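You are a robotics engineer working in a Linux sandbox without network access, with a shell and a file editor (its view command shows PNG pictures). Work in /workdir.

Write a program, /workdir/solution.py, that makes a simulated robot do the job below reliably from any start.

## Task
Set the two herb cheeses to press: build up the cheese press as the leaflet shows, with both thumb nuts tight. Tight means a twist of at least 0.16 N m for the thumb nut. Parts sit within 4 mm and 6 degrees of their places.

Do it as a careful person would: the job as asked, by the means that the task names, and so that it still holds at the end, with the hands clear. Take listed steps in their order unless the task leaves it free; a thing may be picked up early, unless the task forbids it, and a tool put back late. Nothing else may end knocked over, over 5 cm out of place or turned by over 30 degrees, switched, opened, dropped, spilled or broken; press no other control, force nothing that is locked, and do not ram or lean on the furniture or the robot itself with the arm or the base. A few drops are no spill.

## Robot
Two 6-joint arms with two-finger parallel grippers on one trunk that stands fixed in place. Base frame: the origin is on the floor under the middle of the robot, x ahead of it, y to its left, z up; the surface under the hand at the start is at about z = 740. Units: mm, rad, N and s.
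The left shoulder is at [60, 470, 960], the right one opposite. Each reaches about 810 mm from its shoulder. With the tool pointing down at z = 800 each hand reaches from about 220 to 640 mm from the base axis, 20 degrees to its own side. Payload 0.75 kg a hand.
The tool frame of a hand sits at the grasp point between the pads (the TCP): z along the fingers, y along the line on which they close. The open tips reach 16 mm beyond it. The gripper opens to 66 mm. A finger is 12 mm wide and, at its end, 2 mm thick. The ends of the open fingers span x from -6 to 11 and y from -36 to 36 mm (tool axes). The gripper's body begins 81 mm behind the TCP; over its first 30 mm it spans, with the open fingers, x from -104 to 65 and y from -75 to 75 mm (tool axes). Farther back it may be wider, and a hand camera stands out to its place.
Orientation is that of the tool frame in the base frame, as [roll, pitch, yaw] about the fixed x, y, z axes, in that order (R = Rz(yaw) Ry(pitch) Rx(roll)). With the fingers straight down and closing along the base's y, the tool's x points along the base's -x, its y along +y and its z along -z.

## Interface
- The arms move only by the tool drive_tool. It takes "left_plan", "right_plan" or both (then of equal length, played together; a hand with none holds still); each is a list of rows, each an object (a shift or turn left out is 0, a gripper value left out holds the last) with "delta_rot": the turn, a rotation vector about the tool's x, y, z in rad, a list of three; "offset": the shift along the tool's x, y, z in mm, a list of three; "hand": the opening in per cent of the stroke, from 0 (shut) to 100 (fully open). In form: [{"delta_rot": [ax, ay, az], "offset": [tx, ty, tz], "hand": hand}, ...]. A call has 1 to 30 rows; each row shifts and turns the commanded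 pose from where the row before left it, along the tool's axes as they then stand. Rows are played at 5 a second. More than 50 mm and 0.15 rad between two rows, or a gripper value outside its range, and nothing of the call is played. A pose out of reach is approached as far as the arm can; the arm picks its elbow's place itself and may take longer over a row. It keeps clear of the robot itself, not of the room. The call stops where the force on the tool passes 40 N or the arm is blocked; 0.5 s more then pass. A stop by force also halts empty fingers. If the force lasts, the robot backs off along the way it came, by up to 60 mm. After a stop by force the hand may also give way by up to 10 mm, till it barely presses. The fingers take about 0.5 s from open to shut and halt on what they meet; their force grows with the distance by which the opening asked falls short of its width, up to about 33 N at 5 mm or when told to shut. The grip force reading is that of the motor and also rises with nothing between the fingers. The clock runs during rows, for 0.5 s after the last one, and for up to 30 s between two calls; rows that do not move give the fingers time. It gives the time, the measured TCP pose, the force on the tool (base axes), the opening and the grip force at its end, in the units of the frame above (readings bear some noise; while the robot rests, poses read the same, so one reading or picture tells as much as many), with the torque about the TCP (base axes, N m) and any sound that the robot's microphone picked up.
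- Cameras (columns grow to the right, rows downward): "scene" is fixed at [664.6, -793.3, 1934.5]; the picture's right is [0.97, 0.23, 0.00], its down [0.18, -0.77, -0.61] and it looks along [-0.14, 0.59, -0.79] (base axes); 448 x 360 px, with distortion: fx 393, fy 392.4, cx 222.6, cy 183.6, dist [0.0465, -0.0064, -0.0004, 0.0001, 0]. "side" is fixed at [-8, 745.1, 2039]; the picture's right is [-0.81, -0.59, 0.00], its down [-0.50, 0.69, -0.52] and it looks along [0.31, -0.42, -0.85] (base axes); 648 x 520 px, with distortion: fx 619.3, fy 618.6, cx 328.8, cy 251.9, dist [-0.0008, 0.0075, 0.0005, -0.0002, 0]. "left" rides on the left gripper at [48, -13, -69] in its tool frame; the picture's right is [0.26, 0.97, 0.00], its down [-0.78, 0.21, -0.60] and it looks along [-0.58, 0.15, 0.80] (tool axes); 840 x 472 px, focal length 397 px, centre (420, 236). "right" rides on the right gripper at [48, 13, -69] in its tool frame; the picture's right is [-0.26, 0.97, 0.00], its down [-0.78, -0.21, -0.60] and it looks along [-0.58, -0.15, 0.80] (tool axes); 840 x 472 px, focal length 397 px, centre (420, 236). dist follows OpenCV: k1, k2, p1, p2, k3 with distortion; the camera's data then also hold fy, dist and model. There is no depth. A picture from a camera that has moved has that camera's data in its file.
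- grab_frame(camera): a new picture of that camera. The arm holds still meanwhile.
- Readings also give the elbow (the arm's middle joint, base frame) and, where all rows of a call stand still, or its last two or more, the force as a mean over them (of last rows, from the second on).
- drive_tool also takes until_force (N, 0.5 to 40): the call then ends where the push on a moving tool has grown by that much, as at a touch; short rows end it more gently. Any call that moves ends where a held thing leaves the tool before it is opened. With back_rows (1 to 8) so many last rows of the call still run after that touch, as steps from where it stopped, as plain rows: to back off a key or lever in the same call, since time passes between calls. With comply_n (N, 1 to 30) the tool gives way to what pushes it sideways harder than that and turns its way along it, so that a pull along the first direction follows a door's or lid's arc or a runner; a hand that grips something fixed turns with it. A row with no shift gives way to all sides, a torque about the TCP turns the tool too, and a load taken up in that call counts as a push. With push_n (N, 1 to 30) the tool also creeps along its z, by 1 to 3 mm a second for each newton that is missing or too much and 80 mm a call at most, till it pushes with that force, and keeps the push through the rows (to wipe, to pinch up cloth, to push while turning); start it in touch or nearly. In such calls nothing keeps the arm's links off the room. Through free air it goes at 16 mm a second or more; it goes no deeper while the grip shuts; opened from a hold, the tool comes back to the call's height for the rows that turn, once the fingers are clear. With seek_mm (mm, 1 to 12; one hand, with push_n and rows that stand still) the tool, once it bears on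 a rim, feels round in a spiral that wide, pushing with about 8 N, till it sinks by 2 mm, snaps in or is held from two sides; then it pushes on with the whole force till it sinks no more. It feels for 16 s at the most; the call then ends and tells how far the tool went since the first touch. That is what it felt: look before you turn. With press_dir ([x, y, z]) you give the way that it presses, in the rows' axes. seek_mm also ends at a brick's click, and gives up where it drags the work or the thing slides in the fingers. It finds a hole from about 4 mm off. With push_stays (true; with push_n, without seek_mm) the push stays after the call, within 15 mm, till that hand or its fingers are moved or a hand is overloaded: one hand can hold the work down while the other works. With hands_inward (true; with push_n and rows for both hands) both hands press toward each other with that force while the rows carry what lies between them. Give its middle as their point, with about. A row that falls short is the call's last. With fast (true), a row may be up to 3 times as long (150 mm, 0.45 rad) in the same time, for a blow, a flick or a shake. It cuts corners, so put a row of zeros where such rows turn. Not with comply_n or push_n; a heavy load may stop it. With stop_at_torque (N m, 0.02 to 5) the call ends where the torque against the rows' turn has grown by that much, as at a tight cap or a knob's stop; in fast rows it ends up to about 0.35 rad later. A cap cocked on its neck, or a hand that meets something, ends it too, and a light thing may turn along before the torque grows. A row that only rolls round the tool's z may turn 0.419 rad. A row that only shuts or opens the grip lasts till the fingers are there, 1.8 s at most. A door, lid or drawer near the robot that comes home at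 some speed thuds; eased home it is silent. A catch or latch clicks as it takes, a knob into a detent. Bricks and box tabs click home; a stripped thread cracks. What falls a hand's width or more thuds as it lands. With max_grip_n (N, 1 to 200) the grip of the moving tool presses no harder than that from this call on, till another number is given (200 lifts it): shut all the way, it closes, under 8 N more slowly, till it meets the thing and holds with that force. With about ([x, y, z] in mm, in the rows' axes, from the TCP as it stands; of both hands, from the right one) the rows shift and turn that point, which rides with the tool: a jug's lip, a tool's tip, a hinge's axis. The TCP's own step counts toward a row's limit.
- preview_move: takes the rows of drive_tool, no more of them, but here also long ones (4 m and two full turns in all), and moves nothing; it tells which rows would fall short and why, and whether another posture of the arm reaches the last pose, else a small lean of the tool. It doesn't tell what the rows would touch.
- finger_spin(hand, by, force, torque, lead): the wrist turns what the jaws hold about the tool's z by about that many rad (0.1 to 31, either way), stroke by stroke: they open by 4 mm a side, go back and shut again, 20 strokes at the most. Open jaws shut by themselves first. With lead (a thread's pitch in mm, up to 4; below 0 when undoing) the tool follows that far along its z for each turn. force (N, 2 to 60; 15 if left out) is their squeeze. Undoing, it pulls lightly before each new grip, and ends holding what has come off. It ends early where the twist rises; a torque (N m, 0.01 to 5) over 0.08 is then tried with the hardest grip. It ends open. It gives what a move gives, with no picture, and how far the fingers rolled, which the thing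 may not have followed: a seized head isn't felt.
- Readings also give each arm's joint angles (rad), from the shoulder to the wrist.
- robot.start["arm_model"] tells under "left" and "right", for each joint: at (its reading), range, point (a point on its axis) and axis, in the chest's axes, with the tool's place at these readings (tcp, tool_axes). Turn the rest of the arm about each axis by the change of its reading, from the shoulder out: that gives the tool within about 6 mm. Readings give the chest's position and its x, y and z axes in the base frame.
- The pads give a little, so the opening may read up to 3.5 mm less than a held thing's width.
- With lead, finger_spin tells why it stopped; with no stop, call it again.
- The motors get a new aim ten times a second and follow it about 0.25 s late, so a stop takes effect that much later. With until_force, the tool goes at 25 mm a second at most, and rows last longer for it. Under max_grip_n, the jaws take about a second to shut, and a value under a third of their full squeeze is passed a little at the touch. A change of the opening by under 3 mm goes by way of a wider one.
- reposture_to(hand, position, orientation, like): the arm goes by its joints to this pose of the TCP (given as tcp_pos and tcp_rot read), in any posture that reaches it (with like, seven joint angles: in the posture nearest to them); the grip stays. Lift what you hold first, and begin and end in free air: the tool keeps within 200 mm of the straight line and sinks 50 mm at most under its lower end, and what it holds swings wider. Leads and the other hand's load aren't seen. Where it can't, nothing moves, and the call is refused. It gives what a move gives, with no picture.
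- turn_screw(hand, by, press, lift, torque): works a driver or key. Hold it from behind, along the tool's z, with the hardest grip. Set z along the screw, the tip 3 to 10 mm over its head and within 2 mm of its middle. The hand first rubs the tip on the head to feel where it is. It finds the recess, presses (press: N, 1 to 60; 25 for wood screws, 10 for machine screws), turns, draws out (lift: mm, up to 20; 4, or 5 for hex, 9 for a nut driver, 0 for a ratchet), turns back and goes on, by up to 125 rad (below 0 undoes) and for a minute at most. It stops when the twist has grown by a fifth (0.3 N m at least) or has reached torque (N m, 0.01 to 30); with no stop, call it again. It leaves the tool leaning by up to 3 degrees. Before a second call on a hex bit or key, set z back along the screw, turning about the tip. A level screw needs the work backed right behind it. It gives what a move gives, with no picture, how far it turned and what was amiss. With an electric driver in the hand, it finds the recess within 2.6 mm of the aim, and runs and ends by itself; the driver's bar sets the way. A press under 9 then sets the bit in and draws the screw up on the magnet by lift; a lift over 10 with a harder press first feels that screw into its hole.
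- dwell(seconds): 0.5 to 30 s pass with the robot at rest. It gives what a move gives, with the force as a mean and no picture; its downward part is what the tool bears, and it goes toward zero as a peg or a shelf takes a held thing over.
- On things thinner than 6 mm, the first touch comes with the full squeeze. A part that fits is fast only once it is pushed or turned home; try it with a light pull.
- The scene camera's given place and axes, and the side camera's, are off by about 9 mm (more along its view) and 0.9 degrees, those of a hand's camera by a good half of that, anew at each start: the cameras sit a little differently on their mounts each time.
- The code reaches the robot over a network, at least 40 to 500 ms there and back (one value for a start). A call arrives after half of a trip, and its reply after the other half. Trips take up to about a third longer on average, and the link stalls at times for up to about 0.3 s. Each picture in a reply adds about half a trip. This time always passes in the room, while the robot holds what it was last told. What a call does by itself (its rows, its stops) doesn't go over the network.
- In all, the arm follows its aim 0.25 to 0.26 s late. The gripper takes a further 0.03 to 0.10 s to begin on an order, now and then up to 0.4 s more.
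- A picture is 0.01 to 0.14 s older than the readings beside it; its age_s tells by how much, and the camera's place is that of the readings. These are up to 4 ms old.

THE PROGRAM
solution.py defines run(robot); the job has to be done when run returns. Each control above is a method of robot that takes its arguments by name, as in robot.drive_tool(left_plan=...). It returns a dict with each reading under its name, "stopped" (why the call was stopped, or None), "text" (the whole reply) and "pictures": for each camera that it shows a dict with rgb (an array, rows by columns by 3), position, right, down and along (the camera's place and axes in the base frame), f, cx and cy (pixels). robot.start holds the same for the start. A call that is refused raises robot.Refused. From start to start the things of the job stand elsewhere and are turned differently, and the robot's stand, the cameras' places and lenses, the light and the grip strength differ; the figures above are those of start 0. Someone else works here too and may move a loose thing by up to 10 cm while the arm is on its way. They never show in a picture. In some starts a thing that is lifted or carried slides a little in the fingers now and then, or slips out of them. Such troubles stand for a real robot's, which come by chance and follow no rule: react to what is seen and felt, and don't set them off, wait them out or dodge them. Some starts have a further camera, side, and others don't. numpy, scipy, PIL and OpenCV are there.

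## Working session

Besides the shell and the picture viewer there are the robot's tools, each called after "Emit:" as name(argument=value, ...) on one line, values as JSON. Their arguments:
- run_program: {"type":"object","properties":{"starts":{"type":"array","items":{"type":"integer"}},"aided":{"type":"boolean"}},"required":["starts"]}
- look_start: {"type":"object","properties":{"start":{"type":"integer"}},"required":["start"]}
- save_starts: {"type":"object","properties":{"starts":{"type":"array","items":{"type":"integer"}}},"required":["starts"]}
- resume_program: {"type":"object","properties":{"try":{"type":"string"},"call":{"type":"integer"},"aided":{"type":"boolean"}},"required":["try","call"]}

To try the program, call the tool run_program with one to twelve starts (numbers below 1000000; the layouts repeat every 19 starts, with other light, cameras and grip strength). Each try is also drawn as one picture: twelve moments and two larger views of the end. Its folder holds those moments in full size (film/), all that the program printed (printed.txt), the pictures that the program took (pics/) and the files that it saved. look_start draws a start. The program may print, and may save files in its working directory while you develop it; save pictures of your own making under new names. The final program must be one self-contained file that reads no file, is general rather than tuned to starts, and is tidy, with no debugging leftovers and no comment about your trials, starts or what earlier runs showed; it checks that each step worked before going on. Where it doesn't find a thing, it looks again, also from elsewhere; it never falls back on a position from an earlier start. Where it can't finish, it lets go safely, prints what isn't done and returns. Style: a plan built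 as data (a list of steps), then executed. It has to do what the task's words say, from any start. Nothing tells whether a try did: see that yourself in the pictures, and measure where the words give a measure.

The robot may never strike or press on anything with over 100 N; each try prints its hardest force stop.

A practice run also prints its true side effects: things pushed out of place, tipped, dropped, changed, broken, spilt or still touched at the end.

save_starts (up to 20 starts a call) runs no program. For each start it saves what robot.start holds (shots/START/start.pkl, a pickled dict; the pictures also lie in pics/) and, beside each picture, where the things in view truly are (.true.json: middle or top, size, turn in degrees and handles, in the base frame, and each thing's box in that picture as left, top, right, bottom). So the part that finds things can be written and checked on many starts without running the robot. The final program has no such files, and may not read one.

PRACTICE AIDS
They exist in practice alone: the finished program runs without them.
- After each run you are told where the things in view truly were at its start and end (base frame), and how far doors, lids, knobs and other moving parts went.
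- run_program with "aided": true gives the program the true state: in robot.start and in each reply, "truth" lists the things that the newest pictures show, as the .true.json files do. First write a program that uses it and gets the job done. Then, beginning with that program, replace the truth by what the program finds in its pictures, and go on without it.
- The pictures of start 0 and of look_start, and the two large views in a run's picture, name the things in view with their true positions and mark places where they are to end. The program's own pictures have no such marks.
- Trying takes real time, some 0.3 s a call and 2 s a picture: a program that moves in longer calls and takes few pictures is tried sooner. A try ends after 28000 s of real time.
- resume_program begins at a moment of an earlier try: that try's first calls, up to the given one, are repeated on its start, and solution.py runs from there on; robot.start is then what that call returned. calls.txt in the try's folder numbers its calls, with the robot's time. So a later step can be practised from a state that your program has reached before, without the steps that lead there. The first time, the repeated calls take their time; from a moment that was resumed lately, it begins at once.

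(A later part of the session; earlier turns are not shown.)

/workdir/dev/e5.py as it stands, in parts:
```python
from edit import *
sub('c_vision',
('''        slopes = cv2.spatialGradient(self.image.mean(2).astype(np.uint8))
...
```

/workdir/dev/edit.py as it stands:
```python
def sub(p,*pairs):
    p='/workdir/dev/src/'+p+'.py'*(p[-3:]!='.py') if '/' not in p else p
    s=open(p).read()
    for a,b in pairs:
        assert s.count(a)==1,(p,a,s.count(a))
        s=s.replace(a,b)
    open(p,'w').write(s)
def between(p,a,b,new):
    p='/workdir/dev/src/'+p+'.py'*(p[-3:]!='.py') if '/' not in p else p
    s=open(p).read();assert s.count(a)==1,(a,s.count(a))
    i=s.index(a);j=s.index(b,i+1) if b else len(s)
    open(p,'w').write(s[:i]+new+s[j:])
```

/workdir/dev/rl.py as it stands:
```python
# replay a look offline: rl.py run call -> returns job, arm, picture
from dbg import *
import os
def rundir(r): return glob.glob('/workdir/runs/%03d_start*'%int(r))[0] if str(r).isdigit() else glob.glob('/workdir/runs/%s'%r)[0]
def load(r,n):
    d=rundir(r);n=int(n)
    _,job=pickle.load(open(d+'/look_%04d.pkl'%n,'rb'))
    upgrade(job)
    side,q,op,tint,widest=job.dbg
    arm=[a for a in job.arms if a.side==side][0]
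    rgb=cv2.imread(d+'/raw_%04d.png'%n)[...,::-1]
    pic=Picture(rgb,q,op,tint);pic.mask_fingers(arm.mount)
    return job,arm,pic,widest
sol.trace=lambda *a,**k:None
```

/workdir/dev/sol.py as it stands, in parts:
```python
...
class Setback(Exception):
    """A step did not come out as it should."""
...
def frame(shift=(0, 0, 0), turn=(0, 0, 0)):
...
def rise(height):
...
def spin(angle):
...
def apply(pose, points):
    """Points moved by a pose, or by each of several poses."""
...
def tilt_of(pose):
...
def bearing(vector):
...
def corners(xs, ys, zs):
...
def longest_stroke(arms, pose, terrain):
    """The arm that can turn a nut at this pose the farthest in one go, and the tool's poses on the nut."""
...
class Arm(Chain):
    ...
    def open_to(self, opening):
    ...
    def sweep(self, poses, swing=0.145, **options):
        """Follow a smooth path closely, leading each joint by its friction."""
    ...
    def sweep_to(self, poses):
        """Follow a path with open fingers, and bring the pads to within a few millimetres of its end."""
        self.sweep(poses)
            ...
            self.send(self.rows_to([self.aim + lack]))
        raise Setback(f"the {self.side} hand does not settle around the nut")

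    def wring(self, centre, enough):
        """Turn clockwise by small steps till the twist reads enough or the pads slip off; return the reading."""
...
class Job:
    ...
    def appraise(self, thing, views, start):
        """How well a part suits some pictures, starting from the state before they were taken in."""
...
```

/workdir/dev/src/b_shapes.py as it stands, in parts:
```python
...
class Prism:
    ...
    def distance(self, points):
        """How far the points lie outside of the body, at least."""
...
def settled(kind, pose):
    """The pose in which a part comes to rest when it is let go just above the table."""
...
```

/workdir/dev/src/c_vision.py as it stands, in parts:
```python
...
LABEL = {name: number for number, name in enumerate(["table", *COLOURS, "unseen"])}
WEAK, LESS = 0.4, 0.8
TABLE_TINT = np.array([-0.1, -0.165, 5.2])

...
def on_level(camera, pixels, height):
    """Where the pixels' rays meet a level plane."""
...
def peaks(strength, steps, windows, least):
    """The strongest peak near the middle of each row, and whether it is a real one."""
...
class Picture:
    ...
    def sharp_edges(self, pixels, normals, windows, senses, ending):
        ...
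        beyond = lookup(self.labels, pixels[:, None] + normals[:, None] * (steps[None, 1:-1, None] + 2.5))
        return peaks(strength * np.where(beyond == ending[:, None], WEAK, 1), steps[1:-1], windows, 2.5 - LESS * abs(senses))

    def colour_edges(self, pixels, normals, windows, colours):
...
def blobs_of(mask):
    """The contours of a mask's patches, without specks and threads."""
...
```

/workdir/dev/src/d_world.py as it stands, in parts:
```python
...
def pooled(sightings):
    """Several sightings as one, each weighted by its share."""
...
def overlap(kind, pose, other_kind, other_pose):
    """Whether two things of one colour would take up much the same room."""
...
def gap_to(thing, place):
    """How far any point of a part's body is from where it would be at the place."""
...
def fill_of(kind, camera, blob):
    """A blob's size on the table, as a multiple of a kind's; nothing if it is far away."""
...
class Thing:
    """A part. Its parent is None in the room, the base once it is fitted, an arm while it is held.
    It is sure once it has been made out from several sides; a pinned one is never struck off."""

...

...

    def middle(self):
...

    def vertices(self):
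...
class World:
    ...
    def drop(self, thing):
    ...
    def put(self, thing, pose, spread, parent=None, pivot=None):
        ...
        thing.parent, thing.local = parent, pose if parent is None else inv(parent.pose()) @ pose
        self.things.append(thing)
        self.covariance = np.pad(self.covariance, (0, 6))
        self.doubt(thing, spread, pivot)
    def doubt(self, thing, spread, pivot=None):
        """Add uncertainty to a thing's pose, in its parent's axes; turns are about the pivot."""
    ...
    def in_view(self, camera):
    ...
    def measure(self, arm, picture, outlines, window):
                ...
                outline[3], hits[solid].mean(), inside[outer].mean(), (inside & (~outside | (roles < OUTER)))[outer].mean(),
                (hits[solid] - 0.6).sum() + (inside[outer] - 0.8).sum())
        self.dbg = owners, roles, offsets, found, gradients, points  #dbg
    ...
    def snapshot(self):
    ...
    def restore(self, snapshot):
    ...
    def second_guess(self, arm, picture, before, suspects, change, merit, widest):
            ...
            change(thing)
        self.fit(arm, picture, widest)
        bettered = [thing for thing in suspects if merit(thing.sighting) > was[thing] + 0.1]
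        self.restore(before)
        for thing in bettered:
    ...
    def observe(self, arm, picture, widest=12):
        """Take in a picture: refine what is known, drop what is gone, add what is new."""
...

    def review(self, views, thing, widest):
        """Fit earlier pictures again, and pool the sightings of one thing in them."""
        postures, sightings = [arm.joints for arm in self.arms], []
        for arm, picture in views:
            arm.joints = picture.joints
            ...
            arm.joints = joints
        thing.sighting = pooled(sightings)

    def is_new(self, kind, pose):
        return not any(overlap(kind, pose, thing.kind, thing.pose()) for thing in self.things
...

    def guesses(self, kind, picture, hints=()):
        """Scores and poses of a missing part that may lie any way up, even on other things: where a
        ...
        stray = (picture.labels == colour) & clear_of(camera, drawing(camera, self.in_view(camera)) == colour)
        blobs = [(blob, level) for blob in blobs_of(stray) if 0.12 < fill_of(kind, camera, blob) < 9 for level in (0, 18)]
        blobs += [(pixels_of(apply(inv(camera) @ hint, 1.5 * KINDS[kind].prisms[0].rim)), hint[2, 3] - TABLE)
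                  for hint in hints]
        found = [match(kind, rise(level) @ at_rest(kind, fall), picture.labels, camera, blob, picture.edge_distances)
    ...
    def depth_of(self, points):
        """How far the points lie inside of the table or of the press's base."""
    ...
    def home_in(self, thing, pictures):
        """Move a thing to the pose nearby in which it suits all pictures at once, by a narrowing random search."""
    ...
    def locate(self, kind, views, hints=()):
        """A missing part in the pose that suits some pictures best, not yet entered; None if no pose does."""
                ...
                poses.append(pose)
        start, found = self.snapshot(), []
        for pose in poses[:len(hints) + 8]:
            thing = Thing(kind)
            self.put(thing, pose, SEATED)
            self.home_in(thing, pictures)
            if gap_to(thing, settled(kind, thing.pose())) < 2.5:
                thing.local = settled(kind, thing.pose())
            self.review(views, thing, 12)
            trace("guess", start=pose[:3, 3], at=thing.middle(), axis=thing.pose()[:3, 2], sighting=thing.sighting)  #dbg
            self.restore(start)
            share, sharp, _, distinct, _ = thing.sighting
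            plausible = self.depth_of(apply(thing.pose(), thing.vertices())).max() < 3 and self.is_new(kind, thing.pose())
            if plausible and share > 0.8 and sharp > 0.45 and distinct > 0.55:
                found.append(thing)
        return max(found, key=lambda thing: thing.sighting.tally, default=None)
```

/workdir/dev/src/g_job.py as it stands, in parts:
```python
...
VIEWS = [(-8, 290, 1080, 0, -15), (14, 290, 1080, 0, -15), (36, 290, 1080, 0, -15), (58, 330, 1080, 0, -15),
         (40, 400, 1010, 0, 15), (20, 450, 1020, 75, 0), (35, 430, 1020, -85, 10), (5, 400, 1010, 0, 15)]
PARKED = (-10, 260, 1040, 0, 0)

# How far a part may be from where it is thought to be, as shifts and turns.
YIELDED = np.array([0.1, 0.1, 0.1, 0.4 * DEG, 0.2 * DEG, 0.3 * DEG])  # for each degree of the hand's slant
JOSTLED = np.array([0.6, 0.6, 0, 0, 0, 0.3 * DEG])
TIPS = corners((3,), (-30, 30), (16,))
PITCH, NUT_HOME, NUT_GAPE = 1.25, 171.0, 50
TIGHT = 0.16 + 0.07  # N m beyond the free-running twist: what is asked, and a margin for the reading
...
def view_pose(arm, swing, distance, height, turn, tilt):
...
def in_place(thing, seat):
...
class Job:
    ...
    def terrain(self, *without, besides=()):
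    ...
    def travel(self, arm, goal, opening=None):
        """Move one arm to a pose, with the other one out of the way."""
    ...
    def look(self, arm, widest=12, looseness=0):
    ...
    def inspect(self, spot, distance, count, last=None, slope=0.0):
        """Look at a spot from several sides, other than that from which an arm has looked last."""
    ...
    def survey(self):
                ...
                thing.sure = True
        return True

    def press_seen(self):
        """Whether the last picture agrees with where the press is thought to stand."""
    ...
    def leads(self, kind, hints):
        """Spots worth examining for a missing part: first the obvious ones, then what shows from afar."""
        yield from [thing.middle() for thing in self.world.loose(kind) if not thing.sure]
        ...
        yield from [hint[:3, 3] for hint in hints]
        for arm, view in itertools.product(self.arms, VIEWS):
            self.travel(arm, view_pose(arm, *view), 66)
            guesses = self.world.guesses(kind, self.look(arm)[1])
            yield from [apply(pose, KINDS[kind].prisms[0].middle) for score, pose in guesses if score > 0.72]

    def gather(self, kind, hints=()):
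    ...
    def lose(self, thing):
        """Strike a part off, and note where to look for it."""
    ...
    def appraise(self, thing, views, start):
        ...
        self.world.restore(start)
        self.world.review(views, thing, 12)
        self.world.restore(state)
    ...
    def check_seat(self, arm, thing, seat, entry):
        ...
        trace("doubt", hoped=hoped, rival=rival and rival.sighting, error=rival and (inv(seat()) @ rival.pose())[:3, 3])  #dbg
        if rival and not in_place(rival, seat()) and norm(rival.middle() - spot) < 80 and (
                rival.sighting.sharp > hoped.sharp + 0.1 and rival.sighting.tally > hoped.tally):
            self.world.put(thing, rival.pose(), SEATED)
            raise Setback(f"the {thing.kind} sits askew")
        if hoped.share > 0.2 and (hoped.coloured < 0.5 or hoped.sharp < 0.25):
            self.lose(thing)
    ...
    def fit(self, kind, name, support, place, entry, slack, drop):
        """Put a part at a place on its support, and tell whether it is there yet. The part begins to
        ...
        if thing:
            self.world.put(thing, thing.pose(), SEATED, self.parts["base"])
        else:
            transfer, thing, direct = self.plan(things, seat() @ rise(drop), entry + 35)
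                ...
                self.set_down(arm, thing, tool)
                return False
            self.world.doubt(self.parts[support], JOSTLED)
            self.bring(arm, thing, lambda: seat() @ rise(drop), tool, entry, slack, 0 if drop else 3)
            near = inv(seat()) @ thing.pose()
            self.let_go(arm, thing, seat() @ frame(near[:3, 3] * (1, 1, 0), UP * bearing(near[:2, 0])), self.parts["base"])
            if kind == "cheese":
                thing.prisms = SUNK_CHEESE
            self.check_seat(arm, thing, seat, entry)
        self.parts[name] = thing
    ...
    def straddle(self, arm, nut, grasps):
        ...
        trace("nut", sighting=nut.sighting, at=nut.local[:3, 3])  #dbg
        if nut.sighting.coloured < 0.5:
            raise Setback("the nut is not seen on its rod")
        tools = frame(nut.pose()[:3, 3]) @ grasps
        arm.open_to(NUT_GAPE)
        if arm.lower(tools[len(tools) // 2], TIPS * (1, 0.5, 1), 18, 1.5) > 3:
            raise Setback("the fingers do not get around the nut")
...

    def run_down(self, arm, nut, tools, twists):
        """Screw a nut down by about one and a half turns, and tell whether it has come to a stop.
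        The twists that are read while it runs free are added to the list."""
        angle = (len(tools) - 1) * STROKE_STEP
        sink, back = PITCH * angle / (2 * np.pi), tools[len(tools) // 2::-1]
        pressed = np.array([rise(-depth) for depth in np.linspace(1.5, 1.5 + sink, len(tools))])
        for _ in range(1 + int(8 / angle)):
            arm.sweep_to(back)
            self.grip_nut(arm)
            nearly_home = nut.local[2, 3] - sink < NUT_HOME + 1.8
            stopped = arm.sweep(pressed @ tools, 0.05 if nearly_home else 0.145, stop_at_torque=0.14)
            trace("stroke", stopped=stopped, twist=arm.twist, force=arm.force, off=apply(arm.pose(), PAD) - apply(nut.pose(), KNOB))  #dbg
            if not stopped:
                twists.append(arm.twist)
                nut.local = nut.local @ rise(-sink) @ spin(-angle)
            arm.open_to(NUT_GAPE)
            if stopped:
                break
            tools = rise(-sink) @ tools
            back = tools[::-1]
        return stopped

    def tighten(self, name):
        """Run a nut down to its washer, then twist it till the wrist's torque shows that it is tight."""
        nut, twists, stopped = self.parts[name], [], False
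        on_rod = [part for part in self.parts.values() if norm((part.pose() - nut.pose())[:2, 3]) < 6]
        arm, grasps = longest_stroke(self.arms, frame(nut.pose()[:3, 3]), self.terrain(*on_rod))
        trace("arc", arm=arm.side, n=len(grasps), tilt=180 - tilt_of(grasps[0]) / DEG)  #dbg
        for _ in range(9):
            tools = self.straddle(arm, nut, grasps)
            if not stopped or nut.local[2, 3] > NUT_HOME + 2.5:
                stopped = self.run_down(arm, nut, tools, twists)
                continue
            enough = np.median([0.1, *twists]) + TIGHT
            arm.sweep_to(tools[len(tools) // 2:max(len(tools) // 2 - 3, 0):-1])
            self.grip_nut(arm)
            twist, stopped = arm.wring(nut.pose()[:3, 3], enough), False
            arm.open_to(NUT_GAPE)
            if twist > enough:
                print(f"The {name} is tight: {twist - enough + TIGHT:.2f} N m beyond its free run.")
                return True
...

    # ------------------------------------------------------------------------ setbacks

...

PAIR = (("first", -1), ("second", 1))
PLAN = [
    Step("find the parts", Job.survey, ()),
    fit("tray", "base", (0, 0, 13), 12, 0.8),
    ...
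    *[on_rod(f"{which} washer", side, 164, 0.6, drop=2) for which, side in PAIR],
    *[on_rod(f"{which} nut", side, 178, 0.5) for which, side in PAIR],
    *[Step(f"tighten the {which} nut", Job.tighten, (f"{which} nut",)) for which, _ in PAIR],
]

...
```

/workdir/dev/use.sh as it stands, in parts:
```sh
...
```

View /workdir/start0/pics/000_scene.png

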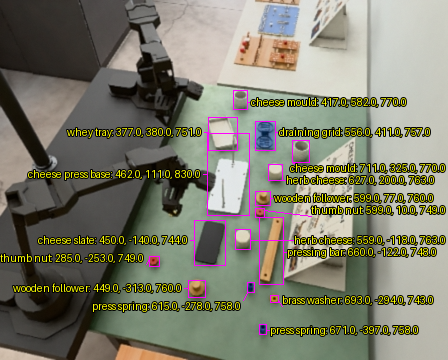

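```bash
cd /workdir/runs; grep -v -E " (lower|lift|held|hover|truth|guess) " 034_start24/trace.txt | cut -c1-200 | awk '$1>900' | head -90
```

```text
905 down short=0.39
906 shut opening=22.20
924 placed short=-1.31 error=[0.38 1.27 -1.95] tilt=2.48
931 seat sighting=(1.83 0.70 1.00 1.00 31.60) error=[-0.22 0.87 -0.10]
931 step name=fit the second washer t=1603.40 cpu=206.61 wall=1506.98
931 plan arm=right cost=8.25 direct=True tilt=-31.00 slant=(0 0 0) at=[529.29 -232.01 739.74] lie=0.09
947 down short=0.02
948 shut opening=22.40
967 placed short=0.25 error=[-0.81 0.69 0.04] tilt=0.10
975 seat sighting=(1.77 0.74 1.00 1.00 31.20) error=[-0.53 0.24 -0.11]
975 step name=fit the first nut t=1667.90 cpu=211.39 wall=1555.49
975 plan arm=right cost=4.10 direct=True tilt=22.00 slant=(0 0 0) at=[631.51 -405.21 739.86] lie=0.21
993 down short=-0.28
994 shut opening=30.60
1016 placed short=0.37 error=[-0.13 -0.32 0.43] tilt=0.21
1023 seat sighting=(1.28 0.73 1.00 0.97 48.00) error=[-0.12 -0.06 0.48]
1023 step name=fit the second nut t=1736.50 cpu=216.05 wall=1608.13
1023 plan arm=right cost=6.36 direct=True tilt=-31.00 slant=(0 0 0) at=[475.98 -316.07 740.06] lie=0.21
1041 down short=-1.11
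1042 shut opening=30.80
1067 placed short=0.94 error=[0.10 -0.12 0.84] tilt=0.42
1076 seat sighting=(1.28 0.80 1.00 1.00 52.60) error=[-0.09 -0.02 0.13]
1076 step name=tighten the first nut t=1823.70 cpu=220.89 wall=1671.15
1076 arc arm=right n=17 tilt=22.00
1080 nut sighting=(0.61 0.84 1.00 1.00 38.00) at=[-105.09 -0.07 178.67]
1093 stroke stopped=False twist=0.08 force=[-3.20 -5.80 1.10] off=[0.48 0.31 -2.01]
1099 stroke stopped=False twist=0.11 force=[-1.40 -4.10 0.20] off=[0.53 0.01 -3.09]
1103 stroke stopped=False twist=0.08 force=[-4.30 -5.50 -0.10] off=[0.23 0.32 1.95]
1107 stroke stopped=False twist=0.05 force=[-3.00 -4.80 -1.60] off=[-0.45 -0.00 0.05]
1111 nut sighting=(0.61 0.72 1.00 0.99 27.40) at=[-105.08 -0.07 176.75]
1129 stroke stopped=False twist=0.05 force=[-2.30 -3.80 1.90] off=[0.82 -0.12 -1.05]
1133 stroke stopped=False twist=0.10 force=[-4.40 -6.10 -0.10] off=[1.61 -0.02 -2.14]
1137 stroke stopped=False twist=0.04 force=[-2.80 -5.90 0.60] off=[1.74 -0.23 -0.84]
1142 stroke stopped=False twist=0.09 force=[-2.30 -4.30 -0.50] off=[1.28 -0.11 -1.89]
1146 nut sighting=(0.61 0.72 1.00 1.00 27.40) at=[-105.07 -0.05 175.00]
1163 stroke stopped=False twist=0.08 force=[-3.60 -5.20 -0.20] off=[0.91 -0.09 -2.04]
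1167 stroke stopped=False twist=0.12 force=[-2.40 -5.40 -0.90] off=[0.70 -0.62 -2.87]
1173 SETBACK why=the right hand does not settle around the nut
1173 arc arm=right n=18 tilt=22.00
1176 nut sighting=(0.63 0.71 1.00 0.96 27.20) at=[-105.07 -0.03 174.30]
1197 stroke stopped=False twist=0.09 force=[-0.30 -2.70 -1.40] off=[0.75 0.46 -2.25]
1201 stroke stopped=False twist=0.11 force=[-4.30 -6.10 0.80] off=[0.75 0.53 -2.63]
1205 stroke stopped=False twist=0.07 force=[-1.50 -4.40 0.20] off=[0.82 0.36 -2.37]
1210 stroke stopped=False twist=0.10 force=[-2.40 -3.50 -0.40] off=[0.72 0.21 -2.97]
1214 nut sighting=(0.61 0.81 1.00 1.00 35.80) at=[-105.08 -0.01 172.46]
1233 stroke stopped=False twist=0.13 force=[-2.00 -4.70 -0.50] off=[0.70 -0.40 0.17]
1238 stroke stopped=False twist=0.10 force=[-4.00 -6.80 -0.30] off=[0.36 -0.15 0.77]
1244 SETBACK why=the right hand does not settle around the nut
1244 arc arm=right n=18 tilt=22.00
1247 nut sighting=(0.60 0.83 1.00 0.96 37.80) at=[-105.08 -0.01 171.59]
1264 stroke stopped=False twist=0.12 force=[-2.30 -4.60 0.10] off=[0.32 0.12 0.42]
1268 STOPPED why=stopped in row 28 (right hand): the torque grew by the amount asked; the commanded pose is
1268 stroke stopped=True twist=-0.20 force=[0.80 0.50 -1.20] off=[0.21 0.23 0.63]
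1274 nut sighting=(0.61 0.83 1.00 0.95 37.40) at=[-105.07 0.02 170.99]
1288 wring twist=0.23 slid=[0.14 -0.02 0.20]
1289 wring twist=0.23 slid=[0.09 -0.04 0.19]
1290 wring twist=0.16 slid=[0.23 0.03 0.07]
1291 wring twist=0.32 slid=[0.21 0.03 0.02]
1292 wring twist=0.24 slid=[0.18 0.10 0.00]
1293 wring twist=0.29 slid=[0.25 0.09 0.01]
1294 wring twist=0.31 slid=[0.20 0.08 0.02]
1295 wring twist=0.33 slid=[0.06 0.25 -0.01]
1296 wring twist=0.31 slid=[0.13 0.23 -0.04]
1297 wring twist=0.50 slid=[0.12 0.21 -0.02]
1298 step name=tighten the second nut t=2260.60 cpu=229.36 wall=2031.29
1298 arc arm=left n=45 tilt=0.00
1302 nut sighting=(0.62 0.86 1.00 1.00 39.60) at=[104.89 -0.02 179.00]
1319 stroke stopped=False twist=0.03 force=[2.20 -3.90 3.80] off=[1.17 -1.59 1.57]
1323 SETBACK why=the fingers missed the nut
1324 arc arm=left n=45 tilt=0.00
1328 nut sighting=(0.62 0.27 0.24 0.03 -72.00) at=[104.90 -0.06 178.39]
1328 SETBACK why=the nut is not seen on its rod
1328 arc arm=left n=45 tilt=0.00
1331 nut sighting=(0.62 0.27 0.22 0.00 -72.60) at=[104.89 -0.06 178.00]
1331 SETBACK why=the nut is not seen on its rod
1331 arc arm=left n=45 tilt=0.00
1334 nut sighting=(0.61 0.32 0.22 0.00 -68.60) at=[104.87 -0.06 177.77]
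1334 SETBACK why=the nut is not seen on its rod
1334 arc arm=left n=45 tilt=0.00
1337 nut sighting=(0.61 0.26 0.22 0.01 -73.60) at=[104.87 -0.05 178.20]
1337 SETBACK why=the nut is not seen on its rod
1337 arc arm=left n=45 tilt=0.00
1340 nut sighting=(0.61 0.28 0.24 0.03 -71.00) at=[104.87 -0.05 177.72]
1340 SETBACK why=the nut is not seen on its rod
```

```bash
cd /workdir/runs; for d in 034_*; do echo $d; grep -E " (stroke|nut|arc) " $d/trace.txt | cut -c1-150 | head -7; done | head -120
```

```text
034_start21
876 step name=fit the first nut t=1446.30 cpu=154.99 wall=1335.80
918 step name=fit the second nut t=1506.90 cpu=160.12 wall=1382.58
962 step name=tighten the first nut t=1568.80 cpu=164.04 wall=1428.36
962 arc arm=right n=45 tilt=0.00
966 nut sighting=(0.62 0.83 1.00 0.99 36.40) at=[-105.19 -0.00 179.22]
981 stroke stopped=False twist=0.09 force=[0.40 2.50 -0.40] off=[0.30 -0.27 -2.99]
987 stroke stopped=False twist=0.06 force=[1.10 2.00 0.30] off=[0.00 0.16 -3.72]
034_start22
847 step name=fit the first nut t=1274.20 cpu=157.91 wall=1222.71
887 step name=fit the second nut t=1325.70 cpu=164.15 wall=1271.20
930 step name=tighten the first nut t=1384.30 cpu=170.26 wall=1330.47
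930 arc arm=right n=45 tilt=0.00
933 nut sighting=(0.61 0.89 1.00 1.00 42.40) at=[-104.92 -0.11 179.20]
949 stroke stopped=False twist=0.07 force=[0.60 1.10 0.30] off=[-0.04 -0.41 -3.07]
955 stroke stopped=False twist=0.06 force=[1.10 0.80 2.00] off=[0.43 1.17 -1.56]
034_start23
034_start24
975 step name=fit the first nut t=1667.90 cpu=211.39 wall=1555.49
1023 step name=fit the second nut t=1736.50 cpu=216.05 wall=1608.13
1076 step name=tighten the first nut t=1823.70 cpu=220.89 wall=1671.15
1076 arc arm=right n=17 tilt=22.00
1080 nut sighting=(0.61 0.84 1.00 1.00 38.00) at=[-105.09 -0.07 178.67]
1093 stroke stopped=False twist=0.08 force=[-3.20 -5.80 1.10] off=[0.48 0.31 -2.01]
1099 stroke stopped=False twist=0.11 force=[-1.40 -4.10 0.20] off=[0.53 0.01 -3.09]
034_start25
735 step name=fit the first nut t=1199.40 cpu=159.85 wall=1176.11
775 step name=fit the second nut t=1266.60 cpu=168.47 wall=1236.33
826 step name=tighten the first nut t=1344.00 cpu=173.55 wall=1299.98
826 arc arm=right n=45 tilt=0.00
831 nut sighting=(0.62 0.88 1.00 1.00 41.40) at=[-106.24 0.19 178.47]
849 stroke stopped=False twist=0.03 force=[2.30 1.40 1.90] off=[0.49 0.62 -1.05]
855 stroke stopped=False twist=0.06 force=[2.70 1.70 2.10] off=[-0.03 0.40 -1.51]
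034_start26
877 step name=fit the first nut t=1374.30 cpu=130.87 wall=1224.74
921 step name=fit the second nut t=1445.50 cpu=138.95 wall=1289.84
961 step name=tighten the first nut t=1505.90 cpu=144.37 wall=1341.84
961 arc arm=right n=45 tilt=0.00
964 nut sighting=(0.60 0.86 1.00 0.99 39.80) at=[-105.13 -0.16 178.82]
979 stroke stopped=False twist=0.06 force=[3.30 3.30 -1.10] off=[0.15 -0.13 -2.41]
985 stroke stopped=False twist=0.04 force=[2.90 1.90 0.90] off=[-0.08 -0.25 -2.16]
034_start27
743 step name=fit the first nut t=1222.30 cpu=172.82 wall=1180.15
789 step name=fit the second nut t=1301.10 cpu=199.35 wall=1293.56
834 step name=tighten the first nut t=1400.30 cpu=204.34 wall=1360.23
834 arc arm=right n=45 tilt=0.00
839 nut sighting=(0.61 0.69 1.00 0.88 23.00) at=[-105.30 -0.10 178.90]
855 stroke stopped=False twist=0.04 force=[1.00 3.20 1.00] off=[0.37 0.53 -2.51]
861 stroke stopped=False twist=0.06 force=[0.30 2.50 1.00] off=[0.41 0.29 -2.65]
034_start28
034_start29
034_start30
034_start31
874 step name=fit the first nut t=1390.70 cpu=194.16 wall=1351.09
918 step name=fit the second nut t=1465.20 cpu=198.97 wall=1404.56
961 step name=tighten the first nut t=1535.00 cpu=203.35 wall=1453.34
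961 arc arm=right n=45 tilt=0.00
966 nut sighting=(0.59 0.78 1.00 1.00 32.00) at=[-105.18 0.03 178.92]
980 stroke stopped=False twist=0.06 force=[3.90 3.30 -2.90] off=[0.51 0.64 -0.37]
986 stroke stopped=False twist=0.07 force=[4.20 3.40 3.10] off=[-0.34 -0.34 -1.93]
034_start32
745 step name=fit the first nut t=1146.80 cpu=122.02 wall=1039.30
783 step name=fit the second nut t=1202.10 cpu=128.31 wall=1097.71
828 step name=tighten the first nut t=1266.20 cpu=135.20 wall=1159.22
828 arc arm=right n=13 tilt=31.00
831 nut sighting=(0.41 0.74 1.00 0.98 18.80) at=[-105.01 0.04 178.43]
849 stroke stopped=False twist=0.07 force=[-4.00 -6.10 0.20] off=[0.33 0.17 -0.85]
853 stroke stopped=False twist=0.05 force=[-2.90 -4.50 0.60] off=[1.09 0.23 -1.06]
```

```bash
cd /workdir/dev; cp -r src src_bak6; cat > /tmp/e.py <<'EOF'
import sys
sys.path.insert(0,'/workdir/dev')
from edit import *
sub('c_vision',
("WEAK, LESS = 0.4, 0.8\n",""),
("""        return peaks(strength * np.where(beyond == ending[:, None], WEAK, 1), steps[1:-1], windows, 2.5 - LESS * abs(senses))
""","""        strength *= np.where(beyond == ending[:, None], 0.4, 1)
        return peaks(strength, steps[1:-1], windows, np.where(senses, 1.7, 2.5))
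"""))
sub('d_world',
("""(hits[solid] - 0.6).sum() + (inside[outer] - 0.8).sum())""",
 """(hits - np.where(roles == BORE, 0.15, 0.6))[solid].sum() + (inside[outer] - 0.8).sum())"""),
("""        self.things.append(thing)
        self.covariance = np.pad""","""        sunk = thing.kind == "cheese" and parent not in self.arms and any(
            other.kind == "mould" and overlap(thing.kind, pose, other.kind, other.pose()) for other in self.things)
        thing.prisms = SUNK_CHEESE if sunk else KINDS[thing.kind].prisms
        self.things.append(thing)
        self.covariance = np.pad"""),
('''    """A part. Its parent is None in the room, the base once it is fitted, an arm while it is held.''',
 '''    """A part. Its parent is None in the room, its support once it is fitted, an arm while it is held.'''),
('''    def review(self, views, thing, widest):
        """Fit earlier pictures again, and pool the sightings of one thing in them."""
        postures, sightings = [arm.joints for arm in self.arms], []
''','''    def review(self, views, thing):
        """Fit earlier pictures again, pool the sightings of one thing in them, and return the tally of all things."""
        postures, sightings, tally = [arm.joints for arm in self.arms], [], 0
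'''),
("""            self.fit(arm, picture, widest)
            sightings.append(thing.sighting)
""","""            self.fit(arm, picture, 12)
            sightings.append(thing.sighting)
            tally += sum(other.sighting.tally for other in self.things)
"""),
("""        thing.sighting = pooled(sightings)
""","""        thing.sighting = pooled(sightings)
        return tally
"""),
('''    def guesses(self, kind''','''    def levels_at(self, camera, blob):
        """The heights above the table at which something that shows as this blob may lie."""
        levels = {0, 18}
        for thing in self.in_view(camera):
            for prism in thing.prisms:
                top = apply(thing.pose(), prism.vertices)[:, 2].max()
                spot = apply(inv(thing.pose()), on_level(camera, blob, top + 5).mean(0))
                if top > TABLE + 30 and prism.role is None and prism.distance(spot) < 12:
                    levels.add(round(top - TABLE))
        return levels

    def guesses(self, kind'''),
("""        blobs = [(blob, level) for blob in blobs_of(stray) if 0.12 < fill_of(kind, camera, blob) < 9 for level in (0, 18)]
""","""        blobs = [(blob, level) for blob in blobs_of(stray) if 0.12 < fill_of(kind, camera, blob) < 9
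                 for level in self.levels_at(camera, blob)]
"""),
)
between('d_world',"        start, found = self.snapshot(), []\n",None,'''        start, found = self.snapshot(), []
        without = self.review(views, Thing(kind))
        self.restore(start)
        for pose in poses[:len(hints) + 8]:
            thing = Thing(kind)
            self.put(thing, pose, SEATED)
            self.home_in(thing, pictures)
            rest = settled(kind, thing.pose())
            self.put(thing, rest if gap_to(thing, rest) < 2.5 else thing.pose(), SEATED)
            gain = self.review(views, thing) - without
            trace("guess", start=pose[:3, 3], at=thing.middle(), axis=thing.pose()[:3, 2], sighting=thing.sighting, gain=gain)  #dbg
            self.restore(start)
            share, sharp, _, distinct, _ = thing.sighting
            plausible = self.depth_of(apply(thing.pose(), thing.vertices())).max() < 3 and self.is_new(kind, thing.pose())
            if plausible and share > 0.8 and sharp > 0.45 and distinct > 0.55 and gain > 0:
                found.append((gain, thing))
        return max(found, key=lambda pair: pair[0], default=(0, None))[1]
''')
sub('f_arm',
('''        """Follow a path with open fingers, and bring the pads to within a few millimetres of its end."""''',
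 '''        """Follow a path with open fingers; tell whether the pads have come to within a few millimetres of its end."""'''),
("""< 2.8:
                return
""","""< 2.8:
                return True
"""),
("""        raise Setback(f"the {self.side} hand does not settle around the nut")
""","""        return False
"""))
sub('g_job',
("self.world.review(views, thing, 12)","self.world.review(views, thing)"),
('''        """Spots worth examining for a missing part: first the obvious ones, then what shows from afar."""''',
 '''        """Spots worth examining for a missing part: first the obvious ones, then what shows from above."""
        likely = self.last_seen.get(kind, self.parts["base"].middle())'''),
("""        for arm, view in itertools.product(self.arms, VIEWS):
            self.travel(arm, view_pose(arm, *view), 66)
            guesses = self.world.guesses(kind, self.look(arm)[1])
            yield from [apply(pose, KINDS[kind].prisms[0].middle) for score, pose in guesses if score > 0.72]
""","""        for spot in sorted(SEARCH_GRID, key=lambda spot: norm(spot - likely)):
            for _, picture in self.inspect(spot, 340, 1):
                guesses = self.world.guesses(kind, picture)
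                yield from [apply(pose, KINDS[kind].prisms[0].middle) for score, pose in guesses if score > 0.72]
"""),
("PARKED = (-10, 260, 1040, 0, 0)\n","PARKED = (-10, 260, 1040, 0, 0)\nSEARCH_GRID = corners((320, 510, 700), range(-600, 601, 200), (TABLE,))\n"),
("""            self.world.put(thing, thing.pose(), SEATED, self.parts["base"])
""","""            self.world.put(thing, thing.pose(), SEATED, self.parts[support])
"""),
("""UP * bearing(near[:2, 0])), self.parts["base"])
            if kind == "cheese":
                thing.prisms = SUNK_CHEESE
""","""UP * bearing(near[:2, 0])), self.parts[support])
            self.world.doubt(self.parts[support], JOSTLED * (3 if kind == "cheese" else 1))
"""),
('''        if rival and not in_place(rival, seat()) and norm(rival.middle() - spot) < 80 and (
                rival.sighting.sharp > hoped.sharp + 0.1 and rival.sighting.tally > hoped.tally):
            self.world.put(thing, rival.pose(), SEATED)
            raise Setback(f"the {thing.kind} sits askew")
        if hoped.share''','''        if rival and norm(rival.middle() - spot) < 80 and (
                rival.sighting.sharp > hoped.sharp + 0.1 and rival.sighting.tally > hoped.tally):
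            self.world.put(thing, rival.pose(), SEATED, thing.parent if in_place(rival, seat()) else None)
            if thing.parent is None:
                raise Setback(f"the {thing.kind} sits askew")
        elif hoped.share'''),
("""        if nut.sighting.coloured < 0.5:
            raise Setback("the nut is not seen on its rod")
""","""        if nut.sighting.coloured < 0.5:
            self.parts = {name: part for name, part in self.parts.items() if part is not nut}
            self.lose(nut)
            raise Setback("the nut is not seen on its rod")
"""),
)
between('g_job','    def run_down(self','    # ------------------------------------------------------------------------ setbacks','''    def run_down(self, arm, nut, tools, twists):
        """Screw a nut down by about two turns, and tell whether it has come to a stop.
        The twists that are read while it runs free are added to the list."""
        stroke, turned = tools[len(tools) // 2:], 0
        while True:
            angle = (len(stroke) - 1) * STROKE_STEP
            sink, press = PITCH * angle / (2 * np.pi), 3 if nut.local[2, 3] > NUT_START - 0.3 else 1.5
            pressed = np.array([rise(-press - depth) for depth in np.linspace(0, sink, len(stroke))])
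            self.grip_nut(arm)
            nearly_home = nut.local[2, 3] - sink < NUT_HOME + 1.8
            stopped = arm.sweep(pressed @ stroke, 0.05 if nearly_home else 0.145, stop_at_torque=0.14)
            trace("stroke", stopped=stopped, twist=arm.twist, force=arm.force, off=apply(arm.pose(), PAD) - apply(nut.pose(), KNOB))  #dbg
            if not stopped:
                twists.append(arm.twist)
                nut.local = nut.local @ rise(-sink) @ spin(-angle)
            arm.open_to(NUT_GAPE)
            stroke = tools = rise(-sink) @ tools
            turned += angle
            if stopped or turned > 9 or not arm.sweep_to(tools[::-1]):
                return stopped

    def tighten(self, kind, name, *fitting):
        """Run a nut down to its washer, then twist it till the wrist's torque shows that it is tight.
        A nut that has come off its rod is fitted again."""
        if name not in self.parts and not self.fit(kind, name, *fitting):
            return False
        nut, twists, stopped = self.parts[name], [], False
        on_rod = [part for part in self.parts.values() if norm((part.pose() - nut.pose())[:2, 3]) < 6]
        arm, grasps = longest_stroke(self.arms, frame(nut.pose()[:3, 3]), self.terrain(*on_rod))
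        trace("arc", arm=arm.side, n=len(grasps), tilt=180 - tilt_of(grasps[0]) / DEG)  #dbg
        for _ in range(14):
            tools = self.straddle(arm, nut, grasps)
            if not stopped or nut.local[2, 3] > NUT_HOME + 2.5:
                stopped = self.run_down(arm, nut, tools, twists)
            elif arm.sweep_to(tools[len(tools) // 2:max(len(tools) // 2 - 3, 0):-1]):
                enough = np.median([0.1, *twists]) + TIGHT
                self.grip_nut(arm)
                twist, stopped = arm.wring(nut.pose()[:3, 3], enough), False
                arm.open_to(NUT_GAPE)
                if twist > enough:
                    print(f"The {name} is tight: {twist - enough + TIGHT:.2f} N m beyond its free run.")
                    return True
        raise Setback(f"the {name} does not get tight")

''')
sub('g_job',
("PITCH, NUT_HOME, NUT_GAPE = 1.25, 171.0, 50","PITCH, NUT_START, NUT_HOME, NUT_GAPE = 1.25, 178.0, 171.0, 50"),
('''PAIR = (("first", -1), ("second", 1))
''','''PAIR = (("first", -1), ("second", 1))
NUTS = [on_rod(f"{which} nut", side, NUT_START, 0.5) for which, side in PAIR]
'''),
('''    *[on_rod(f"{which} nut", side, 178, 0.5) for which, side in PAIR],
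    *[Step(f"tighten the {which} nut", Job.tighten, (f"{which} nut",)) for which, _ in PAIR],
''','''    *NUTS,
    *[Step(step.title.replace("fit", "tighten"), Job.tighten, step.details) for step in NUTS],
'''))
EOF
python /tmp/e.py && ./use.sh && grep -n "nut.local" src/g_job.py; cd ../runs; grep -v -E " (lower|lift|held|hover|truth) " 034_start23/trace.txt | cut -c1-220 | awk '$1>330 && $1<560' | head -70
```

```text
447:        trace("nut", sighting=nut.sighting, at=nut.local[:3, 3])  #dbg
470:            sink, press = PITCH * angle / (2 * np.pi), 3 if nut.local[2, 3] > NUT_START - 0.3 else 1.5
473:            nearly_home = nut.local[2, 3] - sink < NUT_HOME + 1.8
478:                nut.local = nut.local @ rise(-sink) @ spin(-angle)
496:            if not stopped or nut.local[2, 3] > NUT_HOME + 2.5:
334 down short=-1.64
335 shut opening=58.50
353 placed short=-1.88 error=[-0.29 1.27 -1.96] tilt=0.43
360 seat sighting=(1.81 0.53 1.00 1.00 7.60) error=[-0.16 1.23 -1.30]
366 guess start=[497.27 -22.14 762.72] at=[498.16 -22.63 791.06] axis=[-0.00 0.00 1.00] sighting=(3.49 0.54 1.00 1.00 25.40)
366 guess start=[497.29 -22.12 769.72] at=[498.19 -22.71 791.02] axis=[-0.00 0.00 1.00] sighting=(3.50 0.55 1.00 1.00 29.40)
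366 guess start=[498.68 -23.52 822.72] at=[497.69 -22.60 792.46] axis=[-0.02 0.01 -1.00] sighting=(3.15 0.71 1.00 1.00 83.00)
366 guess start=[497.92 -20.45 740.00] at=[498.27 -22.70 791.06] axis=[-0.00 0.00 1.00] sighting=(3.48 0.53 1.00 1.00 21.00)
366 guess start=[497.53 -21.15 800.00] at=[497.68 -22.58 792.44] axis=[-0.02 0.01 -1.00] sighting=(3.14 0.69 1.00 1.00 77.00)
366 guess start=[517.35 -6.17 800.00] at=[497.72 -22.60 792.42] axis=[-0.01 0.01 -1.00] sighting=(3.16 0.73 1.00 1.00 86.20)
366 guess start=[516.47 -5.80 740.00] at=[498.18 -22.63 791.19] axis=[-0.00 0.00 1.00] sighting=(3.49 0.55 1.00 1.00 31.20)
366 guess start=[516.38 -37.96 800.00] at=[497.70 -22.55 792.43] axis=[-0.02 0.01 -1.00] sighting=(3.14 0.71 1.00 1.00 83.00)
366 guess start=[544.80 -24.11 770.00] at=[504.74 -19.99 787.81] axis=[-0.65 0.75 -0.09] sighting=(3.80 0.31 0.75 0.64 -154.60)
366 guess start=[519.29 -40.51 740.00] at=[498.28 -22.65 791.09] axis=[-0.00 0.00 1.00] sighting=(3.50 0.58 1.00 1.00 43.20)
366 doubt hoped=(3.51 0.53 1.00 1.00 18.40) rival=(3.16 0.73 1.00 1.00 86.20) error=[-0.12 1.06 59.69]
366 SETBACK why=the mould sits askew
366 plan arm=right cost=14.60 direct=False tilt=-49.00 slant=(0 0 0) at=[498.17 -22.76 822.41] lie=179.10
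383 down short=-1.52
384 shut opening=57.90
397 set short=0.17 level=True
402 plan arm=left cost=7.19 direct=True tilt=31.00 slant=(0 0 0) at=[533.28 483.19 740.08] lie=0.43
423 down short=-2.80
424 shut opening=58.00
441 jiggle force=[-1.70 3.60 0.70]
444 placed short=-0.52 error=[1.42 -0.05 0.42] tilt=0.11
452 seat sighting=(1.68 0.54 1.00 1.00 11.40) error=[0.53 0.16 -0.70]
456 guess start=[496.92 -23.05 762.73] at=[496.88 -23.12 791.61] axis=[-0.02 0.01 1.00] sighting=(3.29 0.57 1.00 1.00 37.40)
456 guess start=[496.94 -23.03 769.73] at=[496.89 -23.12 791.61] axis=[-0.01 0.01 1.00] sighting=(3.27 0.56 1.00 0.99 32.20)
456 guess start=[492.04 -20.14 829.73] at=[496.44 -23.03 792.05] axis=[-0.00 0.01 -1.00] sighting=(2.75 0.71 1.00 1.00 87.80)
456 guess start=[495.27 -21.05 800.00] at=[496.46 -23.03 792.10] axis=[-0.00 0.01 -1.00] sighting=(2.76 0.67 1.00 1.00 78.40)
456 guess start=[495.27 -21.05 740.00] at=[496.84 -23.18 791.63] axis=[-0.01 0.01 1.00] sighting=(3.27 0.54 1.00 1.00 25.20)
456 guess start=[503.82 -59.69 788.00] at=[497.31 -15.12 802.75] axis=[-0.24 0.94 0.25] sighting=(3.59 0.21 0.67 0.59 -288.00)
456 guess start=[480.42 -9.64 788.00] at=[501.06 -25.08 788.33] axis=[0.79 -0.58 0.17] sighting=(3.17 0.23 0.75 0.65 -141.80)
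456 guess start=[516.29 -40.73 800.00] at=[496.48 -23.04 792.07] axis=[-0.00 0.01 -1.00] sighting=(2.80 0.69 1.00 1.00 87.00)
456 guess start=[498.69 -48.91 800.00] at=[496.50 -23.02 792.05] axis=[-0.00 0.01 -1.00] sighting=(2.76 0.68 1.00 1.00 80.80)
456 guess start=[498.15 -47.76 740.00] at=[496.90 -23.20 791.72] axis=[-0.01 0.01 1.00] sighting=(3.27 0.53 1.00 1.00 18.60)
456 doubt hoped=(3.28 0.51 1.00 1.00 8.80) rival=(2.75 0.71 1.00 1.00 87.80) error=[0.54 -0.14 59.33]
456 SETBACK why=the mould sits askew
456 plan arm=right cost=21.46 direct=False tilt=54.00 slant=(0 0 0) at=[496.54 -23.20 822.05] lie=179.62
476 down short=-3.66
477 shut opening=57.90
488 set short=4.92 level=True
493 plan arm=left cost=12.01 direct=True tilt=49.00 slant=(0 0 0) at=[383.57 78.01 770.02] lie=90.46
513 down short=-0.75
514 shut opening=58.00
530 placed short=-0.53 error=[-2.23 1.31 -0.53] tilt=0.83
538 seat sighting=(1.37 0.35 1.00 1.00 -28.60) error=[-1.51 -0.08 -1.26]
543 guess start=[496.70 -22.84 762.62] at=[497.53 -21.71 790.91] axis=[-0.02 0.01 1.00] sighting=(2.97 0.37 1.00 1.00 -57.20)
543 guess start=[496.72 -22.83 769.62] at=[497.58 -21.72 790.98] axis=[-0.02 0.01 1.00] sighting=(2.97 0.34 1.00 1.00 -69.60)
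543 guess start=[493.83 -18.73 829.62] at=[497.45 -21.63 791.03] axis=[0.01 -0.00 -1.00] sighting=(2.64 0.69 1.00 1.00 76.20)
543 guess start=[503.15 -16.34 818.00] at=[497.51 -21.66 791.04] axis=[0.01 -0.00 -1.00] sighting=(2.65 0.72 1.00 1.00 77.80)
543 guess start=[736.16 7.87 799.62] at=[749.60 -18.33 778.14] axis=[-0.60 -0.78 -0.18] sighting=(1.98 0.29 0.93 0.28 -55.00)
543 guess start=[693.15 -1.86 769.62] at=[697.41 17.77 820.63] axis=[-0.17 -0.09 0.98] sighting=(2.19 0.31 0.93 0.06 -58.60)
543 guess start=[723.59 38.17 792.62] at=[743.67 -14.23 770.36] axis=[-0.10 -0.99 0.00] sighting=(1.81 0.30 0.97 0.39 -34.40)
543 guess start=[1442.60 -18.05 829.62] at=[1442.60 -18.05 799.62] axis=[0.00 0.00 -1.00] sighting=(0.00 0.00 0.00 0.00 0.00)
543 guess start=[720.32 -22.99 762.62] at=[737.30 -11.75 786.41] axis=[0.38 -0.43 0.82] sighting=(2.08 0.19 0.86 0.20 -67.20)
543 guess start=[518.44 -8.06 740.00] at=[497.59 -21.73 790.95] axis=[-0.02 0.01 1.00] sighting=(2.96 0.36 1.00 1.00 -61.80)
543 doubt hoped=(2.97 0.37 1.00 1.00 -60.60) rival=(2.65 0.72 1.00 1.00 77.80) error=[-1.06 -0.66 58.42]
543 SETBACK why=the mould sits askew
543 plan arm=right cost=20.13 direct=False tilt=54.00 slant=(0 0 0) at=[497.21 -21.55 821.04] lie=179.38
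```

```bash
cd /workdir/dev; cat > t53.py <<'EOF'
# t53.py run call_of_doubt ... : replay check_seat's search for a rival
from rl import *
import sys
from wrap import fmt
def go(r,n):
    d=rundir(r)
    calls=sorted(int(f[-8:-4]) for f in glob.glob(d+'/look_*.pkl'))
    calls=[c for c in calls if c<=n][-4:]
    job,arm,pic,w=load(r,calls[0])
    thing=[t for t in job.world.things if isinstance(t.parent,Thing) and t not in job.parts.values()][0]
    seat=thing.pose();start=job.world.snapshot();views=[]
    for c in calls:
        j,a,p,w=load(r,c);a=[x for x in job.arms if x.side==a.side][0]
        job.world.observe(a,p);views.append((a,p))
    hoped=job.appraise(thing,views,start)
    job.world.drop(thing)
    out=[]
    sol.trace=lambda tag,**k:out.append('   %s %s %s %.0f'%(fmt(k['at']),fmt(k['axis']),fmt(k['sighting']),k['gain']))
    res=job.world.locate(thing.kind,views,[seat,seat@rise(7)])
    print(r,n,thing.kind,'hoped',fmt(hoped),'rival',res and (fmt(res.sighting),fmt(res.pose()[:3,2])))
    if '-v' in sys.argv: print('\n'.join(out))
for a in sys.argv[1:]:
    if ':' in a: r,n=a.split(':');go(r,int(n))
EOF
cd ../runs; grep -H " doubt " 034_*/trace.txt | cut -c1-170; cd ../dev; export OMP_NUM_THREADS=1; (timeout 500 python t53.py 034_start23:366 034_start23:456 034_start23:543 -v > a.out 2>&1 &) ; timeout 500 python t53.py 034_start24:257 034_start24:410 -v; sleep 15; cat a.out
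```

```text
034_start22/trace.txt:155 doubt hoped=(3.22 0.60 1.00 1.00 94.20) rival=None error=None
034_start23/trace.txt:233 doubt hoped=(2.84 0.58 1.00 1.00 66.20) rival=(2.83 0.58 1.00 1.00 60.00) error=[1.12 -2.08 0.19]
034_start23/trace.txt:315 doubt hoped=(2.25 0.55 0.96 0.96 43.80) rival=(2.44 0.60 0.96 0.96 64.80) error=[-0.27 -2.16 0.66]
034_start23/trace.txt:366 doubt hoped=(3.51 0.53 1.00 1.00 18.40) rival=(3.16 0.73 1.00 1.00 86.20) error=[-0.12 1.06 59.69]
034_start23/trace.txt:456 doubt hoped=(3.28 0.51 1.00 1.00 8.80) rival=(2.75 0.71 1.00 1.00 87.80) error=[0.54 -0.14 59.33]
034_start23/trace.txt:543 doubt hoped=(2.97 0.37 1.00 1.00 -60.60) rival=(2.65 0.72 1.00 1.00 77.80) error=[-1.06 -0.66 58.42]
034_start23/trace.txt:633 doubt hoped=(3.40 0.52 1.00 1.00 10.80) rival=(3.00 0.78 1.00 1.00 100.80) error=[0.20 1.09 59.90]
034_start23/trace.txt:720 doubt hoped=(3.10 0.36 1.00 0.99 -69.00) rival=(2.74 0.72 1.00 1.00 79.80) error=[0.09 -1.56 58.31]
034_start24/trace.txt:257 doubt hoped=(3.44 0.30 0.94 0.92 -117.40) rival=(3.07 0.91 1.00 1.00 137.60) error=[1.44 1.79 58.93]
034_start24/trace.txt:410 doubt hoped=(2.44 0.37 1.00 0.99 -47.60) rival=(2.10 0.86 1.00 1.00 81.20) error=[-0.43 -0.37 57.99]
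034_start24/trace.txt:550 doubt hoped=(2.72 0.27 0.97 0.97 -27.40) rival=None error=None
034_start25/trace.txt:94 doubt hoped=(3.17 0.54 0.92 0.92 0.80) rival=(3.20 0.66 0.92 0.92 102.80) error=[-0.07 0.43 0.20]
034_start25/trace.txt:667 doubt hoped=(3.60 0.79 1.00 0.98 72.80) rival=(3.60 0.78 1.00 1.00 73.20) error=[-1.82 1.21 0.43]
034_start27/trace.txt:113 doubt hoped=(3.05 0.60 1.00 1.00 84.20) rival=(3.05 0.60 1.00 1.00 87.40) error=[0.34 0.43 0.60]
034_start27/trace.txt:462 doubt hoped=(2.79 0.63 0.98 0.95 72.20) rival=(2.80 0.60 0.97 0.92 60.80) error=[-0.31 1.19 -0.13]
034_start27/trace.txt:672 doubt hoped=(3.70 0.63 1.00 0.99 43.60) rival=(3.70 0.63 1.00 0.97 45.00) error=[-1.25 -0.47 0.46]
034_start27/trace.txt:789 doubt hoped=(2.54 0.67 1.00 0.98 60.60) rival=(2.55 0.66 1.00 0.98 61.20) error=[-0.68 -0.18 0.93]
034_start30/trace.txt:284 doubt hoped=(4.00 0.25 0.95 0.95 -54.20) rival=None error=None
034_start31/trace.txt:136 doubt hoped=(3.18 0.57 1.00 1.00 58.00) rival=(3.19 0.58 1.00 1.00 72.20) error=[-1.11 -0.53 -0.04]
034_start31/trace.txt:273 doubt hoped=(3.42 0.29 0.89 0.89 -123.20) rival=(3.44 0.83 1.00 1.00 164.80) error=[0.50 1.05 -2.16]
034_start31/trace.txt:424 doubt hoped=(4.00 0.26 0.92 0.92 -55.60) rival=None error=None
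034_start31/trace.txt:874 doubt hoped=(3.65 0.71 0.99 0.97 51.60) rival=(3.66 0.66 0.99 0.97 44.60) error=[-0.91 0.21 0.27]
034_start24 257 mould hoped (3.43 0.33 1.00 0.99 21.35) rival ('(3.39 0.73 1.00 0.99 230.80)', '[0.00 0.00 1.00]')
   [408.14 28.08 790.82] [0.00 0.00 1.00] (3.39 0.73 1.00 0.99 230.80) 350
   [408.16 28.07 790.78] [0.00 0.00 1.00] (3.40 0.75 1.00 0.98 238.65) 335
   [408.08 28.31 792.30] [-0.00 0.01 -1.00] (3.06 0.90 1.00 1.00 134.60) 273
   [408.11 28.31 792.26] [-0.00 0.01 -1.00] (3.07 0.89 1.00 1.00 132.20) 277
   [408.10 28.17 790.87] [0.00 0.00 1.00] (3.38 0.73 1.00 0.98 232.20) 335
   [408.10 28.26 792.31] [-0.01 0.00 -1.00] (3.07 0.89 1.00 1.00 132.20) 259
   [409.30 28.23 791.88] [-0.74 -0.67 -0.06] (3.25 0.35 0.72 0.70 -109.60) 1
   [408.12 28.09 790.85] [0.00 0.00 1.00] (3.38 0.72 1.00 0.99 229.05) 348
   [408.05 28.29 792.32] [-0.00 0.01 -1.00] (3.06 0.91 1.00 1.00 136.60) 273
   [410.47 28.00 792.20] [0.87 0.47 0.13] (3.38 0.31 0.71 0.68 -130.75) -13
034_start24 410 mould hoped (2.45 0.38 1.00 0.99 41.00) rival ('(2.08 0.86 1.00 1.00 80.00)', '[-0.00 -0.00 -1.00]')
   [348.26 85.68 792.07] [0.00 -0.03 1.00] (2.45 0.38 1.00 1.00 40.00) 162
   [348.46 86.75 792.63] [-0.00 -0.07 1.00] (2.44 0.32 1.00 0.99 18.80) 173
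   [348.51 84.83 791.35] [-0.00 -0.00 -1.00] (2.08 0.86 1.00 1.00 80.00) 226
   [-1303.05 -1543.00 800.46] [0.90 -0.45 0.00] (0.00 0.00 0.00 0.00 0.00) 0
   [348.46 84.95 791.39] [-0.00 0.00 -1.00] (2.11 0.85 1.00 1.00 80.80) 221
   [348.15 84.14 791.51] [0.01 0.04 1.00] (2.44 0.39 1.00 0.99 43.00) 171
   [345.74 90.36 813.86] [-0.45 0.89 -0.04] (3.22 0.32 0.58 0.57 -175.25) -88
   [348.52 85.18 791.62] [-0.00 -0.01 1.00] (2.44 0.41 1.00 1.00 53.20) 214
   [344.54 74.64 795.44] [-0.92 0.39 -0.01] (2.91 0.30 0.60 0.60 -153.30) -60
   [-96248.50 -30741.75 793.46] [0.00 0.00 -1.00] (0.00 0.00 0.00 0.00 0.00) 0
```

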